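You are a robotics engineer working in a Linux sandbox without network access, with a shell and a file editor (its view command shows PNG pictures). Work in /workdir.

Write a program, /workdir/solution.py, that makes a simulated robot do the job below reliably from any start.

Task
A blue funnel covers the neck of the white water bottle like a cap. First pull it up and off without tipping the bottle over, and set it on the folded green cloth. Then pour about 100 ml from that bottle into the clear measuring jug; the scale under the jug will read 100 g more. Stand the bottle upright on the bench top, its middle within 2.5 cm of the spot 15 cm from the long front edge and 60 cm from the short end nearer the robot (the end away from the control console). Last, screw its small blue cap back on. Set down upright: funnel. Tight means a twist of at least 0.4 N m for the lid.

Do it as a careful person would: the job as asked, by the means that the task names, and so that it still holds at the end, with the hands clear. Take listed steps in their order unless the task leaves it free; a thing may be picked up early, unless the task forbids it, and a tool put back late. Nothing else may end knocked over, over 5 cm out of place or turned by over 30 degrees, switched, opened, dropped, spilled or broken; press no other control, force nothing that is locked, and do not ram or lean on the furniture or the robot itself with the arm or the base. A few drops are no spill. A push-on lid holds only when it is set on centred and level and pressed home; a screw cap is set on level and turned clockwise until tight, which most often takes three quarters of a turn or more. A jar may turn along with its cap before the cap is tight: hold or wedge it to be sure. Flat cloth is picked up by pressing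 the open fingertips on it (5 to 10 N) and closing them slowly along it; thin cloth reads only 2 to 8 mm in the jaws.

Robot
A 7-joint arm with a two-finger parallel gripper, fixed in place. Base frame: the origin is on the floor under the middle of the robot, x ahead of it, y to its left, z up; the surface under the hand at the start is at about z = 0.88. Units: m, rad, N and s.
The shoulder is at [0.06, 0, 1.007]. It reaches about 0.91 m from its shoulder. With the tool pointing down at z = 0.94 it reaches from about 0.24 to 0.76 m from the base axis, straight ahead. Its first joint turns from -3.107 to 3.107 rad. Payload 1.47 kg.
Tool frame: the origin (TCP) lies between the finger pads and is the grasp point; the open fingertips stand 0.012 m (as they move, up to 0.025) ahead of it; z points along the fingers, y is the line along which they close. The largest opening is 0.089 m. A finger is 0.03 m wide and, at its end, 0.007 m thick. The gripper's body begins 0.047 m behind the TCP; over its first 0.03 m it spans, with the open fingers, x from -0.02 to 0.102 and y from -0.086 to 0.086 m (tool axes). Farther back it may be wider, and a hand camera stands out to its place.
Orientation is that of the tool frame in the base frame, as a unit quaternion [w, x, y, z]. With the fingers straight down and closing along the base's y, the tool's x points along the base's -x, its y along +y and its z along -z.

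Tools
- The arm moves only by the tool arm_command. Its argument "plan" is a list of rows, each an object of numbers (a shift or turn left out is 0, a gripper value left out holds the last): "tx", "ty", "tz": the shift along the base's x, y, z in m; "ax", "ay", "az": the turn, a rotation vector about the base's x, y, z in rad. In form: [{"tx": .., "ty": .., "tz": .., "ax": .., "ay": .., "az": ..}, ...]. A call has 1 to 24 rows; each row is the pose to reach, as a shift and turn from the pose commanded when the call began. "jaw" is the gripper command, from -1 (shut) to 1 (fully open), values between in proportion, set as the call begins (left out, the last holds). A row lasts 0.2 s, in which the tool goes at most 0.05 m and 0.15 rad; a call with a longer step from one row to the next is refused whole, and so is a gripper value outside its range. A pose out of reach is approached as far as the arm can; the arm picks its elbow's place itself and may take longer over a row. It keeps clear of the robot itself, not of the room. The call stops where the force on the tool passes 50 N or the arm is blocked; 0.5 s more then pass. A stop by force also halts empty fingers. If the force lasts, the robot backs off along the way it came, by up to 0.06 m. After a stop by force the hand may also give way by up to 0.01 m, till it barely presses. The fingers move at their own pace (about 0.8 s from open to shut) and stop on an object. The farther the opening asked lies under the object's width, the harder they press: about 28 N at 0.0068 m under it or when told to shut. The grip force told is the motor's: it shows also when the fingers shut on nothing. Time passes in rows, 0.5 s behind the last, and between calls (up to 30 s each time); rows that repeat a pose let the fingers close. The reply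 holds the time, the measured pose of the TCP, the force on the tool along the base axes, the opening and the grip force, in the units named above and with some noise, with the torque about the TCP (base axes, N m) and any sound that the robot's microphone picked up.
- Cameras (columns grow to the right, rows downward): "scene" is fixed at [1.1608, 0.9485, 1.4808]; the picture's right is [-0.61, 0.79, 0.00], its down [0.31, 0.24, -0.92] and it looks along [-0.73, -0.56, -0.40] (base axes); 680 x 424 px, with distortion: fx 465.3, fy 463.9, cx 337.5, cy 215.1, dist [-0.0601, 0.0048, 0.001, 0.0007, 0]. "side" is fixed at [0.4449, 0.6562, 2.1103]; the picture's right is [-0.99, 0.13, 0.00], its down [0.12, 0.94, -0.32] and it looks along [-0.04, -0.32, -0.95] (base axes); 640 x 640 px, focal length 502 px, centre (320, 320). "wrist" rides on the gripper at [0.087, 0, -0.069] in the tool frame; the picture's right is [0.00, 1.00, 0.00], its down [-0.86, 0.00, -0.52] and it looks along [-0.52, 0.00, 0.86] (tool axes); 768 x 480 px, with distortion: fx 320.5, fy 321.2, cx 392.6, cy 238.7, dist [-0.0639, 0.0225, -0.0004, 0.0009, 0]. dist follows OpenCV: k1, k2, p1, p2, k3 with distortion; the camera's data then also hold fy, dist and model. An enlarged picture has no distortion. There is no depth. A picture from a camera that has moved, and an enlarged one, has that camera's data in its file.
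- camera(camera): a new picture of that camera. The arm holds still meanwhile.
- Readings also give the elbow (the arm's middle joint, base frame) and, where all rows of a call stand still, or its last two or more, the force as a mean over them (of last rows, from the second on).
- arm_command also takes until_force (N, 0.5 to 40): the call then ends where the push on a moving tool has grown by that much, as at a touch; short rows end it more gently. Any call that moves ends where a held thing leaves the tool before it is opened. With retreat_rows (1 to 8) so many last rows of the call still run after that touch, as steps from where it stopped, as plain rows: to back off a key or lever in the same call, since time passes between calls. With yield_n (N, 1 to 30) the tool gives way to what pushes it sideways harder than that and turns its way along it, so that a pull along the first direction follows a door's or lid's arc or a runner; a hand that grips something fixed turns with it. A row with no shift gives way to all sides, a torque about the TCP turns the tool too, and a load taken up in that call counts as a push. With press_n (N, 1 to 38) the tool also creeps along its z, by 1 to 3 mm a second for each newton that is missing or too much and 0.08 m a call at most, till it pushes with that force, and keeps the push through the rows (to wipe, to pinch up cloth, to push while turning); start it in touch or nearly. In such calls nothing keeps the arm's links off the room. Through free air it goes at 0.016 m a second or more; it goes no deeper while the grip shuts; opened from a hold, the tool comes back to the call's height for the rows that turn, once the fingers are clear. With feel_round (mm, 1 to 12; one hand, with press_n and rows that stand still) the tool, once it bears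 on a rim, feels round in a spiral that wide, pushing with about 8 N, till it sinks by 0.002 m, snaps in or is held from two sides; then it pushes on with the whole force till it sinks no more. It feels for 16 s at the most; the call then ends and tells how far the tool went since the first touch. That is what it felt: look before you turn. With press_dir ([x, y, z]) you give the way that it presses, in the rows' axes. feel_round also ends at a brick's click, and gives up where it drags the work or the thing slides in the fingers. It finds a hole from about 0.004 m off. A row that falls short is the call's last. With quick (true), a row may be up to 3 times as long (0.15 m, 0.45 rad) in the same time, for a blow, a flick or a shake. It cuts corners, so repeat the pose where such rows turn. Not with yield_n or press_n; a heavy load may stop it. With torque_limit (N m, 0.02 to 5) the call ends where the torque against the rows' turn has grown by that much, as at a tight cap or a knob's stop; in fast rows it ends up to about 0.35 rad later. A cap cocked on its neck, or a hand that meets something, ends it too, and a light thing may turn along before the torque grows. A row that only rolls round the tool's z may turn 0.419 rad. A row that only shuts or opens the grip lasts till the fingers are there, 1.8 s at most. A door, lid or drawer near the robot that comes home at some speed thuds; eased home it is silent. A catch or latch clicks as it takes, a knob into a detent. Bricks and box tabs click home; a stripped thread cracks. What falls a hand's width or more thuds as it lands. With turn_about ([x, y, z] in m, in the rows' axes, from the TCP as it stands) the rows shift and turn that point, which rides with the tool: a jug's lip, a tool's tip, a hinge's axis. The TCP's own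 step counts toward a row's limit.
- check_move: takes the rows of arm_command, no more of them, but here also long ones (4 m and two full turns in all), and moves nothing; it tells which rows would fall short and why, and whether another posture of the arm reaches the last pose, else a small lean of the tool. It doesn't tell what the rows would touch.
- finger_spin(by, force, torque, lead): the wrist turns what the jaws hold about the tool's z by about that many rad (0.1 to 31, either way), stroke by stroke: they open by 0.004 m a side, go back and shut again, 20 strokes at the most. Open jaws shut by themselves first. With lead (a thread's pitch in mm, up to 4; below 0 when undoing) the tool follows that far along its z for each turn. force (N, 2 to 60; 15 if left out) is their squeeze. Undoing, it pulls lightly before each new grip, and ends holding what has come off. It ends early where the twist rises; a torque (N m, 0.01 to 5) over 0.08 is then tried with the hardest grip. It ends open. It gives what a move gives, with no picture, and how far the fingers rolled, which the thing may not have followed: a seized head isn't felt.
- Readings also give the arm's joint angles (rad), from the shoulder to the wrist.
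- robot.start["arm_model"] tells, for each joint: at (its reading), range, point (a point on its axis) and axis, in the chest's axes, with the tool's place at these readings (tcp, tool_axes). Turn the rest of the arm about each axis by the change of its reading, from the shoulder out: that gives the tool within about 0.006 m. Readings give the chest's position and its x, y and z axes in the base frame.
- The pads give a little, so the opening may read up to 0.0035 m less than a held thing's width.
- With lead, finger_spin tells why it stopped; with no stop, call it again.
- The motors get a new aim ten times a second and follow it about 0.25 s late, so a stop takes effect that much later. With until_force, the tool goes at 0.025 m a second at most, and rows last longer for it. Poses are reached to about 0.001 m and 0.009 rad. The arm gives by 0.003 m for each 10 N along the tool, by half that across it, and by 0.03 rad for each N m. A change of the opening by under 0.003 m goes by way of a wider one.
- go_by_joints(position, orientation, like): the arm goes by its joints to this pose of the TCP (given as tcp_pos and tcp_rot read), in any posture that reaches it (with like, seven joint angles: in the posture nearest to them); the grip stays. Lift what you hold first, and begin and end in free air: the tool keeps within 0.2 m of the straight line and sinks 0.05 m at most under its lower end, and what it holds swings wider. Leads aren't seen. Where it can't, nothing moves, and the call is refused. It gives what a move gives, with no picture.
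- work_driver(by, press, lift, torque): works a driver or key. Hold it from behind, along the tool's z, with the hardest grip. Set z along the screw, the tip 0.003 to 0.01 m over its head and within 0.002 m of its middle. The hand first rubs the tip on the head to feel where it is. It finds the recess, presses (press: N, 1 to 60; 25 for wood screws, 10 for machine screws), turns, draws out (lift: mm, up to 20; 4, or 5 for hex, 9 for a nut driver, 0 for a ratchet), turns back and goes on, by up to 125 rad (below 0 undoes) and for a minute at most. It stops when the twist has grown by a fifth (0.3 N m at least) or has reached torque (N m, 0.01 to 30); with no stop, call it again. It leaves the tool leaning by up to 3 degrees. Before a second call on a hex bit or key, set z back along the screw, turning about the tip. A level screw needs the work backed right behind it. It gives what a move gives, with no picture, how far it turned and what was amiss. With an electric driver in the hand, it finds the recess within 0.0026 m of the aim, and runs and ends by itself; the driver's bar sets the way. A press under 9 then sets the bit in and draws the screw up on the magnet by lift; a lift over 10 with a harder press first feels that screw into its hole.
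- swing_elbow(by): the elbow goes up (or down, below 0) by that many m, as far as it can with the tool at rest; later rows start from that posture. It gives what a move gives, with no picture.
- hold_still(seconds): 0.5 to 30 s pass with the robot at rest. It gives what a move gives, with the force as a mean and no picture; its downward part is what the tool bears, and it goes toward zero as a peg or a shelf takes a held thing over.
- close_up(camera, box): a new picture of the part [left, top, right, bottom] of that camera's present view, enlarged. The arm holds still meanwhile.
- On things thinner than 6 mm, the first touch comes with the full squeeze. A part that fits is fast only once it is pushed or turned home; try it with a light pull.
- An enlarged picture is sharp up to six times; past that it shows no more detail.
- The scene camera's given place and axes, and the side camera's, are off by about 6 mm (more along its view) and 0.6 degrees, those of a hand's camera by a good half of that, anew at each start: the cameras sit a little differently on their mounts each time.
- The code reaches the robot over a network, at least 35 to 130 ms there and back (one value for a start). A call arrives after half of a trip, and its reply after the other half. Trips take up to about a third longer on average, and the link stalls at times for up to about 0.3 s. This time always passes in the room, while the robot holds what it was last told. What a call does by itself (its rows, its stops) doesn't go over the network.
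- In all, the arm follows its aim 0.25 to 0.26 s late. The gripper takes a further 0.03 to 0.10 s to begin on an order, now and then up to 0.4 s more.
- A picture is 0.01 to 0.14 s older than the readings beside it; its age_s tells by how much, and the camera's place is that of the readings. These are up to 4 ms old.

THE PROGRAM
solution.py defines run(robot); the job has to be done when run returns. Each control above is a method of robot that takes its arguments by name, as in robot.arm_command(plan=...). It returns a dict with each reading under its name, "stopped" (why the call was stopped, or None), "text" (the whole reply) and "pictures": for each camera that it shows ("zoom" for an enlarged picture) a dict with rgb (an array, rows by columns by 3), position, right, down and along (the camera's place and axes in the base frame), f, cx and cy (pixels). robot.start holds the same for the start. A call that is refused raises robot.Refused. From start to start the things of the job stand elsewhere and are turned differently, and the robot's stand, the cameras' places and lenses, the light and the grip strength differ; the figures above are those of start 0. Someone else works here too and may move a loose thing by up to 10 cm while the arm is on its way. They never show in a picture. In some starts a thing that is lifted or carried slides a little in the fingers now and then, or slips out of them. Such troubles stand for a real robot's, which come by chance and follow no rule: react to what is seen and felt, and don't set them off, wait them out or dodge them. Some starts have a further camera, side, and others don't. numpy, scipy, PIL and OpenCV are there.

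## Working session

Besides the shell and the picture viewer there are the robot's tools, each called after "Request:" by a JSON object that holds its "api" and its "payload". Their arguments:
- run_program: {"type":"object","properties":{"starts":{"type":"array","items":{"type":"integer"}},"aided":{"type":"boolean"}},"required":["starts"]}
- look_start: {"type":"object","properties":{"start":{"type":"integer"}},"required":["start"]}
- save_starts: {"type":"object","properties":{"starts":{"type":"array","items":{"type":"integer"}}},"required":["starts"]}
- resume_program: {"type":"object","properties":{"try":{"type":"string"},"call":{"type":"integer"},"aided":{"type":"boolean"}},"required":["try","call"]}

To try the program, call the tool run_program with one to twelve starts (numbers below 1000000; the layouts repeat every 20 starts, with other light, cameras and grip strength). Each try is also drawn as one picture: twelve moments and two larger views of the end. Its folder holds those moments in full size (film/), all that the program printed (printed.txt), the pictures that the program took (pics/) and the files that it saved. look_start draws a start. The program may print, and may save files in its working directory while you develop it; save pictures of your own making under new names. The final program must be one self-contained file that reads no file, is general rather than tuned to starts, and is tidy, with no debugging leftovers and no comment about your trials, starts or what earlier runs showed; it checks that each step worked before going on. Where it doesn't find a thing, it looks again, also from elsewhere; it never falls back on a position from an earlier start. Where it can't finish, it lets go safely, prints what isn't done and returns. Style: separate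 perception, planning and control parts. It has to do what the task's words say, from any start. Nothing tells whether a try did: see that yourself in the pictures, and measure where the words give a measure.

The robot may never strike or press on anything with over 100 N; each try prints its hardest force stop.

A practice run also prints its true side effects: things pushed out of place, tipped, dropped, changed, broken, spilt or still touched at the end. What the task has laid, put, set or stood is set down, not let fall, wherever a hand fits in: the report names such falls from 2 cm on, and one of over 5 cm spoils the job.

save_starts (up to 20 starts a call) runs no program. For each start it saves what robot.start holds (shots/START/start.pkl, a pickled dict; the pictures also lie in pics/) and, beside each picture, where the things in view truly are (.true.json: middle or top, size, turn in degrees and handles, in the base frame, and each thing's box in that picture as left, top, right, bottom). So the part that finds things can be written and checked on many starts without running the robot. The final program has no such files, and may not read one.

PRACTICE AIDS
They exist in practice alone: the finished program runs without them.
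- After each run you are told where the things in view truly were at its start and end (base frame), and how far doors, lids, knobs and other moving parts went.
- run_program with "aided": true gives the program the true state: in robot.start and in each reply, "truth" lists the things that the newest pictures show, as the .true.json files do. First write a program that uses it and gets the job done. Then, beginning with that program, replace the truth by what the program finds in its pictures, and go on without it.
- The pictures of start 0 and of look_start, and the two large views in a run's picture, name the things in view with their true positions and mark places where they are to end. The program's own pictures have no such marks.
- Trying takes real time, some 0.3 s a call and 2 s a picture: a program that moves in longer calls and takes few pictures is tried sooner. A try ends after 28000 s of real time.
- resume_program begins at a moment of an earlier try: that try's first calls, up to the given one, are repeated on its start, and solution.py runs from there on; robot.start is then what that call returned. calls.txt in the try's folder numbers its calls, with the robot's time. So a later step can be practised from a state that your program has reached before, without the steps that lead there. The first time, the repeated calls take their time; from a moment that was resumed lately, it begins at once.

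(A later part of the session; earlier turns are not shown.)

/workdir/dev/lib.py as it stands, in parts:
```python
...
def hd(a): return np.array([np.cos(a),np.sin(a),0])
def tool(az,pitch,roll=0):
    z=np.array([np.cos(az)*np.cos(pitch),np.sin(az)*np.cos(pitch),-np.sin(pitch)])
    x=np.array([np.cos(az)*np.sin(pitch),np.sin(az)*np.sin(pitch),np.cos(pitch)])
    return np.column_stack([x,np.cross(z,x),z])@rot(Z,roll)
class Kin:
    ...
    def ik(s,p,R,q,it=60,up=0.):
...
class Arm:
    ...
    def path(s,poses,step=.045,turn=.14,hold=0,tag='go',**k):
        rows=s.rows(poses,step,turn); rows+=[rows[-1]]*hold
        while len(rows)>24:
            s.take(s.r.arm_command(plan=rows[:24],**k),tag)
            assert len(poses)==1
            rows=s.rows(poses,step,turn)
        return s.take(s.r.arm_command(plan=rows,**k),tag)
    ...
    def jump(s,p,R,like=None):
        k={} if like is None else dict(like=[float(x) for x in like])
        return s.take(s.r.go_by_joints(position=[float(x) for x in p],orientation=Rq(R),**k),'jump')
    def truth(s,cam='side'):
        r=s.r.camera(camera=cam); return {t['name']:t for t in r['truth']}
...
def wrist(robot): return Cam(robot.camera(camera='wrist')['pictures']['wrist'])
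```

Request:
{"api": "resume_program", "payload": {"try": "008_start0", "call": 216, "aided": true}}

```text
start 0: the program ran to its end; ended at 557 s after 73 calls; force stops 1, the hardest at 50 N; side effects: rinse bottle/cap is still touched; picture: runs/013_start0/film.png
truly, at the start (base frame, m): funnel middle [0.509, 0.173, 1.069], turned 104.0 degrees; folded cleaning cloth middle [0.484, 0.742, 0.89], turned 101.0 degrees; rinse water bottle middle [0.511, 0.163, 0.974], turned 104.0 degrees; measuring jug middle [0.538, -0.115, 0.97], turned -90.0 degrees; bench top top [0.6, 0.6, 0.88], turned -90.0 degrees; kitchen scale tare button middle [0.434, -0.155, 0.899], slid to -0.0 (shut 0.0, open 0.002); kitchen scale middle [0.52, -0.1, 0.889], turned -90.0 degrees
truly, at the end (base frame, m): funnel middle [0.478, 0.747, 0.963], turned 145.0 degrees; folded cleaning cloth middle [0.484, 0.742, 0.89], turned 101.0 degrees; rinse water bottle middle [0.534, 0.229, 0.974], turned 63.0 degrees; measuring jug middle [0.538, -0.115, 0.97], turned -90.0 degrees; bench top top [0.6, 0.6, 0.88], turned -90.0 degrees; lid middle [0.534, 0.23, 1.064], turned 79.0 degrees; valve body middle [0.755, 0.24, 0.895], turned -73.0 degrees; valve body middle [0.755, 0.3, 0.894], turned -90.0 degrees; sample tray middle [0.8, 0.27, 0.902], turned -90.0 degrees; connector housing middle [0.748, 0.402, 0.891], turned -87.0 degrees; scrap tray middle [0.77, 0.11, 0.902], turned -90.0 degrees; connector housing middle [0.748, 0.46, 0.891], turned -99.0 degrees; valve body middle [0.84, 0.24, 0.895], turned -39.0 degrees; connector housing middle [0.798, 0.402, 0.891], turned -105.0 degrees; valve body middle [0.84, 0.3, 0.895], turned -56.0 degrees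; housing tray middle [0.8, 0.43, 0.902], turned -90.0 degrees
truly, parts that move: kitchen scale tare button slides from 0 (shut) to 2 (open) mm: -0 at the start, -0 to -0 on the way, -0 at the end
up  [0.5313, 0.2402, 1.1043] [0.2, -0.4, -0.8] [0.0, -0.01, 0.0] 0.0533 [0.533, 0.24] 108.0 rel 24.0 tool 84
  its 8
load  [0.5306, 0.2414, 1.0954] [-0.44, 0.2, 46.42] [-0.04, -0.08, -0.03] 0.027 [0.534, 0.24] 108.0 rel 24.0 tool 84
 turn 0.38 stopped in row 4: the torq [0.5318, 0.2414, 1.0972] [-0.7, -0.6, 4.8] [-0.03, 0.02, 0.02] 0.0228 [0.533, 0.24] 108.0 rel 18.0 tool 78
  its 8
load  [0.5285, 0.2423, 1.095] [-1.62, 1.15, 46.09] [-0.05, -0.06, -0.01] 0.0272 [0.534, 0.24] 108.0 rel 18.0 tool 78
 turn 0.41 stopped in row 3: the torq [0.5299, 0.2428, 1.0969] [0.7, 0.1, 4.7] [-0.03, 0.09, 0.0] 0.0315 [0.53, 0.241] 108.0 rel 15.0 tool 76
  its 8
load  [0.5247, 0.2444, 1.0931] [-1.3, -0.87, 44.83] [-0.21, -0.29, 0.01] 0.0274 [0.534, 0.24] 108.0 rel 15.0 tool 76
 turn 0.44 stopped in row 3: the torq [0.5258, 0.245, 1.0948] [-2.0, -1.3, 4.1] [0.0, 0.0, 0.02] 0.0243 [0.535, 0.24] 105.0 rel 16.0 tool 73
  its 8
load  [0.5232, 0.2464, 1.0914] [-2.8, -0.63, 44.04] [-0.25, -0.61, -0.05] 0.026 [0.535, 0.24] 105.0 rel 16.0 tool 73
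 turn 0.47  [0.5254, 0.2446, 1.0915] [4.0, -0.7, 46.3] [-0.77, -0.56, 0.37] 0.026 [0.535, 0.235] 83.0 rel 16.0 tool 50
  its 8
load  [0.5235, 0.2473, 1.0868] [-1.13, 0.0, 45.33] [-0.63, -0.73, 0.11] 0.0275 [0.535, 0.235] 82.0 rel 16.0 tool 49
 turn 0.50 stopped in row 10: the for [0.5277, 0.2441, 1.0884] [-0.2, -0.7, 5.6] [-0.05, -0.03, -0.01] 0.0248 [0.534, 0.229] 63.0 rel 16.0 tool 31
```

```bash
cd /workdir
cat > solution.py <<'E'
import sys; sys.path.insert(0,'/workdir/dev')
from lib import *
def run(robot):
    a=Arm(robot,False)
    for az in (-45,10,65):
        az=np.radians(az); p=np.array([.06,0,1.38])+.36*hd(az); R=tool(az,np.radians(45))
        q,ok=a.kin.ik(p,R,[az,-.5,0,1.8,0,1.,0])
        a.jump(p,R,q); wrist(robot)
E
```

```text
(no output)
```

Request:
{"api": "run_program", "payload": {"starts": [22,24,25,27,28,31,32,34,37,39], "aided": true}}

```text
start 22: the program ran to its end; ended at 7 s after 6 calls; force stops 0; side effects: none; picture: runs/014_start22/film.png
truly, at the start (base frame, m): funnel middle [0.54, 0.227, 1.069], turned 29.0 degrees; folded cleaning cloth middle [0.104, 0.607, 0.89], turned -136.0 degrees; rinse water bottle middle [0.532, 0.222, 0.974], turned 29.0 degrees; measuring jug middle [0.744, 0.017, 0.97], turned -45.0 degrees; bench top top [0.283, 0.566, 0.88], turned -45.0 degrees; lid middle [0.36, 0.318, 0.888], turned -45.0 degrees
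truly, at the end (base frame, m): funnel middle [0.54, 0.227, 1.069], turned 29.0 degrees; folded cleaning cloth middle [0.104, 0.607, 0.89], turned -136.0 degrees; rinse water bottle middle [0.532, 0.222, 0.974], turned 29.0 degrees; measuring jug middle [0.744, 0.017, 0.97], turned -45.0 degrees; bench top top [0.283, 0.566, 0.88], turned -45.0 degrees

start 24: the program ran to its end; ended at 8 s after 6 calls; force stops 0; side effects: none; picture: runs/014_start24/film.png
truly, at the start (base frame, m): funnel middle [0.416, 0.004, 1.069], turned 175.0 degrees; folded cleaning cloth middle [0.591, 0.467, 0.89], turned -100.0 degrees; rinse water bottle middle [0.426, 0.003, 0.974], turned 175.0 degrees; measuring jug middle [0.438, -0.315, 0.97], turned -90.0 degrees; bench top top [0.5, 0.4, 0.88], turned -90.0 degrees; lid middle [0.38, 0.17, 0.888], turned -90.0 degrees; valve body middle [0.655, 0.04, 0.895], turned -73.0 degrees
truly, at the end (base frame, m): funnel middle [0.416, 0.004, 1.069], turned 175.0 degrees; folded cleaning cloth middle [0.591, 0.467, 0.89], turned -100.0 degrees; rinse water bottle middle [0.426, 0.003, 0.974], turned 175.0 degrees; measuring jug middle [0.438, -0.315, 0.97], turned -90.0 degrees; bench top top [0.5, 0.4, 0.88], turned -90.0 degrees

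start 25: the program ran to its end; ended at 8 s after 6 calls; force stops 0; side effects: none; picture: runs/014_start25/film.png
truly, at the start (base frame, m): funnel middle [0.502, 0.037, 1.069], turned 40.0 degrees; folded cleaning cloth middle [0.557, 0.499, 0.89], turned -95.0 degrees; rinse water bottle middle [0.494, 0.031, 0.974], turned 40.0 degrees; measuring jug middle [0.488, -0.365, 0.97], turned -90.0 degrees; bench top top [0.55, 0.35, 0.88], turned -90.0 degrees; lid middle [0.43, 0.12, 0.888], turned -90.0 degrees
truly, at the end (base frame, m): funnel middle [0.502, 0.037, 1.069], turned 40.0 degrees; folded cleaning cloth middle [0.557, 0.499, 0.89], turned -95.0 degrees; rinse water bottle middle [0.494, 0.031, 0.974], turned 40.0 degrees; measuring jug middle [0.488, -0.365, 0.97], turned -90.0 degrees; bench top top [0.55, 0.35, 0.88], turned -90.0 degrees

start 27: the program ran to its end; ended at 8 s after 6 calls; force stops 0; side effects: none; picture: runs/014_start27/film.png
truly, at the start (base frame, m): funnel middle [0.422, 0.325, 1.069], turned 123.0 degrees; folded cleaning cloth middle [0.152, 0.658, 0.89], turned 9.0 degrees; rinse water bottle middle [0.428, 0.316, 0.974], turned 123.0 degrees; measuring jug middle [0.674, 0.088, 0.97], turned -45.0 degrees; bench top top [0.212, 0.636, 0.88], turned -45.0 degrees; lid middle [0.29, 0.389, 0.888], turned -45.0 degrees
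truly, at the end (base frame, m): funnel middle [0.422, 0.325, 1.069], turned 123.0 degrees; folded cleaning cloth middle [0.152, 0.658, 0.89], turned 9.0 degrees; rinse water bottle middle [0.428, 0.316, 0.974], turned 123.0 degrees; measuring jug middle [0.674, 0.088, 0.97], turned -45.0 degrees; bench top top [0.212, 0.636, 0.88], turned -45.0 degrees

start 28: the program ran to its end; ended at 8 s after 6 calls; force stops 0; side effects: none; picture: runs/014_start28/film.png
truly, at the start (base frame, m): funnel middle [0.461, 0.235, 1.069], turned -13.0 degrees; folded cleaning cloth middle [0.509, 0.646, 0.89], turned 117.0 degrees; rinse water bottle middle [0.451, 0.237, 0.974], turned -13.0 degrees; measuring jug middle [0.488, -0.165, 0.97], turned -90.0 degrees; bench top top [0.55, 0.55, 0.88], turned -90.0 degrees
truly, at the end (base frame, m): funnel middle [0.461, 0.235, 1.069], turned -13.0 degrees; folded cleaning cloth middle [0.509, 0.646, 0.89], turned 117.0 degrees; rinse water bottle middle [0.451, 0.237, 0.974], turned -13.0 degrees; measuring jug middle [0.488, -0.165, 0.97], turned -90.0 degrees; bench top top [0.55, 0.55, 0.88], turned -90.0 degrees

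start 31: the program ran to its end; ended at 7 s after 6 calls; force stops 0; side effects: none; picture: runs/014_start31/film.png
truly, at the start (base frame, m): funnel middle [0.426, 0.226, 1.069], turned 34.0 degrees; folded cleaning cloth middle [0.028, 0.697, 0.89], turned 59.0 degrees; rinse water bottle middle [0.417, 0.221, 0.974], turned 34.0 degrees; measuring jug middle [0.603, 0.087, 0.97], turned -45.0 degrees; bench top top [0.141, 0.636, 0.88], turned -45.0 degrees; lid middle [0.219, 0.389, 0.888], turned -45.0 degrees
truly, at the end (base frame, m): funnel middle [0.426, 0.226, 1.069], turned 34.0 degrees; folded cleaning cloth middle [0.028, 0.697, 0.89], turned 59.0 degrees; rinse water bottle middle [0.417, 0.221, 0.974], turned 34.0 degrees; measuring jug middle [0.603, 0.087, 0.97], turned -45.0 degrees; bench top top [0.141, 0.636, 0.88], turned -45.0 degrees

start 32: the program ran to its end; ended at 8 s after 6 calls; force stops 0; side effects: none; picture: runs/014_start32/film.png
truly, at the start (base frame, m): funnel middle [0.472, -0.295, 1.069], turned 1.0 degrees; folded cleaning cloth middle [0.875, 0.198, 0.89], turned -128.0 degrees; rinse water bottle middle [0.462, -0.295, 0.974], turned 1.0 degrees; measuring jug middle [0.299, -0.461, 0.97], turned -135.0 degrees; bench top top [0.849, 0.0, 0.88], turned -135.0 degrees; kitchen scale tare button middle [0.197, -0.416, 0.899], slid to -0.0 (shut 0.0, open 0.002); kitchen scale middle [0.297, -0.438, 0.889], turned -135.0 degrees
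truly, at the end (base frame, m): funnel middle [0.472, -0.295, 1.069], turned 1.0 degrees; folded cleaning cloth middle [0.875, 0.198, 0.89], turned -128.0 degrees; rinse water bottle middle [0.462, -0.295, 0.974], turned 1.0 degrees; measuring jug middle [0.299, -0.461, 0.97], turned -135.0 degrees; bench top top [0.849, 0.0, 0.88], turned -135.0 degrees
truly, parts that move: kitchen scale tare button slides from 0 (shut) to 2 (open) mm: -0 at the start, -0 to -0 on the way, -0 at the end

start 34: the program ran to its end; ended at 8 s after 6 calls; force stops 0; side effects: none; picture: runs/014_start34/film.png
truly, at the start (base frame, m): funnel middle [0.469, 0.092, 1.069], turned -22.0 degrees; folded cleaning cloth middle [0.508, 0.659, 0.89], turned -177.0 degrees; rinse water bottle middle [0.46, 0.096, 0.974], turned -22.0 degrees; measuring jug middle [0.488, -0.065, 0.97], turned -90.0 degrees; bench top top [0.55, 0.65, 0.88], turned -90.0 degrees
truly, at the end (base frame, m): funnel middle [0.469, 0.092, 1.069], turned -22.0 degrees; folded cleaning cloth middle [0.508, 0.659, 0.89], turned -177.0 degrees; rinse water bottle middle [0.46, 0.096, 0.974], turned -22.0 degrees; measuring jug middle [0.488, -0.065, 0.97], turned -90.0 degrees; bench top top [0.55, 0.65, 0.88], turned -90.0 degrees

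start 37: the program ran to its end; ended at 9 s after 6 calls; force stops 0; side effects: none; picture: runs/014_start37/film.png
truly, at the start (base frame, m): funnel middle [0.527, 0.134, 1.069], turned 12.0 degrees; folded cleaning cloth middle [0.017, 0.589, 0.89], turned 151.0 degrees; rinse water bottle middle [0.518, 0.132, 0.974], turned 12.0 degrees; measuring jug middle [0.674, 0.017, 0.97], turned -45.0 degrees; bench top top [0.212, 0.566, 0.88], turned -45.0 degrees; lid middle [0.29, 0.318, 0.888], turned -45.0 degrees
truly, at the end (base frame, m): funnel middle [0.527, 0.134, 1.069], turned 12.0 degrees; folded cleaning cloth middle [0.017, 0.589, 0.89], turned 151.0 degrees; rinse water bottle middle [0.518, 0.132, 0.974], turned 12.0 degrees; measuring jug middle [0.674, 0.017, 0.97], turned -45.0 degrees; bench top top [0.212, 0.566, 0.88], turned -45.0 degrees

start 39: the program ran to its end; ended at 8 s after 6 calls; force stops 0; side effects: none; picture: runs/014_start39/film.png
truly, at the start (base frame, m): funnel middle [0.568, 0.136, 1.069], turned -99.0 degrees; folded cleaning cloth middle [0.532, 0.636, 0.89], turned 50.0 degrees; rinse water bottle middle [0.57, 0.146, 0.974], turned -99.0 degrees; measuring jug middle [0.588, -0.165, 0.97], turned -90.0 degrees; bench top top [0.65, 0.55, 0.88], turned -90.0 degrees; lid middle [0.53, 0.32, 0.888], turned -90.0 degrees
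truly, at the end (base frame, m): funnel middle [0.568, 0.136, 1.069], turned -99.0 degrees; folded cleaning cloth middle [0.532, 0.636, 0.89], turned 50.0 degrees; rinse water bottle middle [0.57, 0.146, 0.974], turned -99.0 degrees; measuring jug middle [0.588, -0.165, 0.97], turned -90.0 degrees; bench top top [0.65, 0.55, 0.88], turned -90.0 degrees
```

```bash
cd /workdir; ls; cat dev/lib.py; ls runs; ls runs/014_start22 runs/014_start22/pics
```

```text
dev
kin0.py
mont.py
pics
runs
shots
solution.py
start0
tr.py
v
import numpy as np, cv2, json, pickle, os
from scipy.spatial.transform import Rotation as Rot
np.set_printoptions(precision=4,suppress=True,linewidth=200)
Z=np.array([0,0,1.])
def qR(q): return Rot.from_quat([q[1],q[2],q[3],q[0]]).as_matrix()
def Rq(R):
    q=Rot.from_matrix(R).as_quat(); return [float(q[3]),*map(float,q[:3])]
def rot(ax,a):
    x,y,z=ax; K=np.array([[0,-z,y],[z,0,-x],[-y,x,0]]); return np.eye(3)+np.sin(a)*K+(1-np.cos(a))*K@K
def rv(R): return Rot.from_matrix(R).as_rotvec()
def hd(a): return np.array([np.cos(a),np.sin(a),0])
def tool(az,pitch,roll=0):
    z=np.array([np.cos(az)*np.cos(pitch),np.sin(az)*np.cos(pitch),-np.sin(pitch)])
    x=np.array([np.cos(az)*np.sin(pitch),np.sin(az)*np.sin(pitch),np.cos(pitch)])
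    return np.column_stack([x,np.cross(z,x),z])@rot(Z,roll)
class Kin:
    def __init__(s,st):
        m=st['arm_model']; s.at=np.array(m['at']); s.rng=np.array(m['range']); c=np.array(st['chest position'])
        s.P=np.array(m['point'])+c; s.A=np.array(m['axis']); s.A/=np.linalg.norm(s.A,axis=1)[:,None]
        s.tcp=np.array(m['tcp'])+c; s.R0=np.array(m['tool_axes']).T
    def fk(s,q):
        R=np.eye(3);t=np.zeros(3);P=np.zeros((7,3));A=np.zeros((7,3))
        for i in range(7):
            P[i]=R@s.P[i]+t;A[i]=R@s.A[i]
            Ri=rot(s.A[i],q[i]-s.at[i]); t=t+R@(s.P[i]-Ri@s.P[i]); R=R@Ri
        return R@s.tcp+t,R@s.R0,P,A
    def ik(s,p,R,q,it=60,up=0.):
        q=np.array(q,float)
        for k in range(it):
            p0,R0,P,A=s.fk(q)
            e=np.r_[p-p0,0.3*rv(R@R0.T)]
            J=np.vstack([np.cross(A,p0-P).T,0.3*A.T])
            Ji=J.T@np.linalg.inv(J@J.T+1e-4*np.eye(6))
            d=Ji@e
            g=np.zeros(7)
            if up and k<it-10:
                g[:3]=up*np.cross(A[:3],P[3]-P[:3])[:,2]
                g+=np.maximum(0,s.rng[:,0]+.4-q)-np.maximum(0,q-s.rng[:,1]+.4)
                d+=g-Ji@(J@g)
            elif np.abs(e).max()<1e-4: break
            m=np.abs(d).max()
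            q=np.clip(q+d*min(1,.4/max(m,1e-9)),s.rng[:,0]+.03,s.rng[:,1]-.03)
        return q,np.abs(e).max()<1e-3
class Arm:
    def __init__(s,r,verbose=True):
        s.r=r; s.v=verbose; s.take(r.start); s.kin=Kin(pickle.load(open('/workdir/shots/0/start.pkl','rb')))
    def take(s,r,tag=''):
        s.last=r; s.p=np.array(r['tcp_pos']); s.R=qR(r['tcp_rot']); s.q=np.array(r['joint angles'])
        if s.v and tag:
            ex={k:v for k,v in r.items() if k not in('stopped','text','clock','tcp_pos','tcp_rot','ft_force','torque','gripper_width','grip_force','joint angles','elbow','chest position','chest axes','truth','pictures',"joints allow a turn about the tool's z of")}
            print(tag,r['clock'],r['stopped'],r['tcp_pos'],'F',r['ft_force'],'T',r['torque'],'w',r['gripper_width'],r['grip_force'],'q',np.round(s.q,2),ex)
        return r
    def rows(s,poses,step=.045,turn=.14):
        rows=[];p0,R0=s.p,s.R
        for p,R in poses:
            d=np.array(p)-p0; w=rv(R@R0.T)
            n=int(max(1,np.ceil(np.linalg.norm(d)/step),np.ceil(np.linalg.norm(w)/turn)))
            for i in range(1,n+1):
                rows.append(dict(zip(['tx','ty','tz','ax','ay','az'],map(float,np.r_[p0+d*i/n-s.p,rv(Rot.from_rotvec(w*i/n).as_matrix()@R0@s.R.T)]))))
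            p0,R0=np.array(p),R
        return rows
    def path(s,poses,step=.045,turn=.14,hold=0,tag='go',**k):
        rows=s.rows(poses,step,turn); rows+=[rows[-1]]*hold
        while len(rows)>24:
            s.take(s.r.arm_command(plan=rows[:24],**k),tag)
            assert len(poses)==1
            rows=s.rows(poses,step,turn)
        return s.take(s.r.arm_command(plan=rows,**k),tag)
    def go(s,p,R=None,**k): return s.path([(np.array(p),s.R if R is None else R)],**k)
    def jaw(s,j): return s.take(s.r.arm_command(plan=[{}]*5,jaw=j),'jaw')
    def still(s,t): return s.take(s.r.hold_still(seconds=t),'still')
    def jump(s,p,R,like=None):
        k={} if like is None else dict(like=[float(x) for x in like])
        return s.take(s.r.go_by_joints(position=[float(x) for x in p],orientation=Rq(R),**k),'jump')
    def truth(s,cam='side'):
        r=s.r.camera(camera=cam); return {t['name']:t for t in r['truth']}
class Cam:
    def __init__(s,d):
        s.rgb=d.get('rgb'); s.c=np.array(d['position'],float)
        M=np.array([d['right'],d['down'],d['along']],float); u,_,v=np.linalg.svd(M); s.R=u@v
        s.K=np.array([[d['f'],0,d['cx']],[0,d.get('fy',d['f']),d['cy']],[0,0,1.]]); s.D=np.array(d.get('dist',[0]*5),float)
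    def px(s,P):
        P=(np.atleast_2d(P)-s.c)@s.R.T
        return cv2.projectPoints(P,np.zeros(3),np.zeros(3),s.K,s.D)[0][:,0]
    def ray(s,uv):
        n=cv2.undistortPoints(np.array(uv,float).reshape(-1,1,2),s.K,s.D)[:,0]
        d=np.c_[n,np.ones(len(n))]@s.R; return d/np.linalg.norm(d,axis=1)[:,None]
    def onz(s,uv,z):
        d=s.ray(uv); return s.c+d*((z-s.c[2])/d[:,2])[:,None]
def load(f):
    d=json.load(open(f.replace('.png','.json'))); d['rgb']=cv2.imread(f)[...,::-1].copy(); return Cam(d)
def ortho(c,O,ex,ey,xr,yr,res):
    X,Y=np.meshgrid(np.arange(*xr,res),np.arange(yr[1],yr[0],-res))
    P=O+X.reshape(-1,1)*ex+Y.reshape(-1,1)*ey
    uv=c.px(P).reshape(*X.shape,2).astype(np.float32)
    return cv2.remap(c.rgb,uv[...,0],uv[...,1],cv2.INTER_CUBIC)
def bpose(psi,alpha,th,lip,hg=.09,pitch=.087):
    R0=tool(psi+alpha,pitch); T=rot(np.cross(Z,hd(psi)),th)
    off=-(Z*(.188-hg)+.0125*hd(psi))-.004*hd(psi+alpha)
    return lip+T@off,T@R0
def zoom(robot,c,P,half):
    u,v=c.px(P)[0]; return Cam(robot.close_up(camera='wrist',box=[int(u-half*1.6),int(v-half),int(u+half*1.6),int(v+half)])['pictures']['zoom'])
def wrist(robot): return Cam(robot.camera(camera='wrist')['pictures']['wrist'])
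002_start0
003_start0
004_start0
005_start0
006_start0
007_start0
008_start0
009_start0
010_start0
011_start0
012_start0
013_start0
014_start22
014_start24
014_start25
014_start27
014_start28
014_start31
014_start32
014_start34
014_start37
014_start39
runs/014_start22:
calls.txt
film
film.png
pics
printed.txt
solution.py

runs/014_start22/pics:
000_scene.json
000_scene.png
000_side.json
000_side.png
000_wrist.json
000_wrist.png
002_wrist.json
002_wrist.png
005_wrist.json
005_wrist.png
007_wrist.json
007_wrist.png
```

```bash
cd /workdir; cat mont.py tr.py solution.py; python3 mont.py v/a.png 3 600 runs/014_start{22,24,25,27}/pics/00[257]_wrist.png; python3 -c "
from tr import truth
t=truth(2)
for k,v in t.items(): print(k,{a:b for a,b in v.items() if a not in('name','box')})
"
```

```text
import sys,cv2,numpy as np
def mont(files,out,cols,w):
    ims=[]
    for f in files:
        im=cv2.imread(f) if isinstance(f,str) else f
        if im is None: im=np.zeros((100,100,3),np.uint8)
        s=w/im.shape[1]
        im=cv2.resize(im,(w,int(im.shape[0]*s)),interpolation=cv2.INTER_AREA if s<1 else cv2.INTER_CUBIC)
        if isinstance(f,str): cv2.putText(im,f[-28:],(3,14),0,0.45,(0,0,255),1)
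        ims.append(im)
    h=max(i.shape[0] for i in ims)
    rows=(len(ims)+cols-1)//cols
    M=np.zeros((rows*h,cols*w,3),np.uint8)
    for k,i in enumerate(ims):
        M[k//cols*h:k//cols*h+i.shape[0],k%cols*w:k%cols*w+w]=i
    cv2.imwrite(out,M)
if __name__=='__main__':
    mont(sys.argv[4:],sys.argv[1],int(sys.argv[2]),int(sys.argv[3]))
import json,glob,pickle,numpy as np
def truth(s):
    T={}
    for f in glob.glob(f'shots/{s}/pics/*.true.json'):
        for t in json.load(open(f))['things']: T.setdefault(t['name'],t)
    return T
if __name__=='__main__':
  for s in range(20):
    T=truth(s); d=pickle.load(open(f'shots/{s}/start.pkl','rb'))
    print(s,list(d['pictures']),d['tcp_pos'],d['tcp_rot'],d['chest position'],d['joint angles'], d['arm_model']['point'][0])
    for n,t in T.items():
        if 'button' in n: continue
        print('    ',n[:14],t.get('centre',t.get('top')),t.get('size'),t.get('yaw'),t.get('tilt'),t.get('foot_top_z'))
import sys; sys.path.insert(0,'/workdir/dev')
from lib import *
def run(robot):
    a=Arm(robot,False)
    for az in (-45,10,65):
        az=np.radians(az); p=np.array([.06,0,1.38])+.36*hd(az); R=tool(az,np.radians(45))
        q,ok=a.kin.ik(p,R,[az,-.5,0,1.8,0,1.,0])
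        a.jump(p,R,q); wrist(robot)
funnel {'centre': [0.54, 0.227, 1.069], 'size': [0.135, 0.115, 0.125], 'yaw': 29.0, 'tilt': 0, 'foot_top_z': [1.007, 1.132]}
folded cleaning cloth {'centre': [0.104, 0.607, 0.89], 'size': [0.161, 0.168, 0.02], 'yaw': -136.0, 'tilt': 0, 'foot_top_z': [0.879, 0.901]}
rinse water bottle {'centre': [0.532, 0.222, 0.974], 'size': [0.072, 0.072, 0.188], 'yaw': 29.0, 'tilt': 0, 'foot_top_z': [0.88, 1.068]}
measuring jug {'centre': [0.744, 0.017, 0.97], 'size': [0.173, 0.12, 0.145], 'yaw': -45.0, 'tilt': 0, 'foot_top_z': [0.898, 1.043], 'handles': [[0.801, -0.04, 0.978]]}
bench top {'top': [0.283, 0.566, 0.88], 'size': [1.6, 0.34], 'yaw': -45.0}
lid {'centre': [0.36, 0.318, 0.888], 'size': [0.034, 0.034, 0.016], 'yaw': -45.0, 'tilt': 0, 'foot_top_z': [0.88, 0.896]}
```

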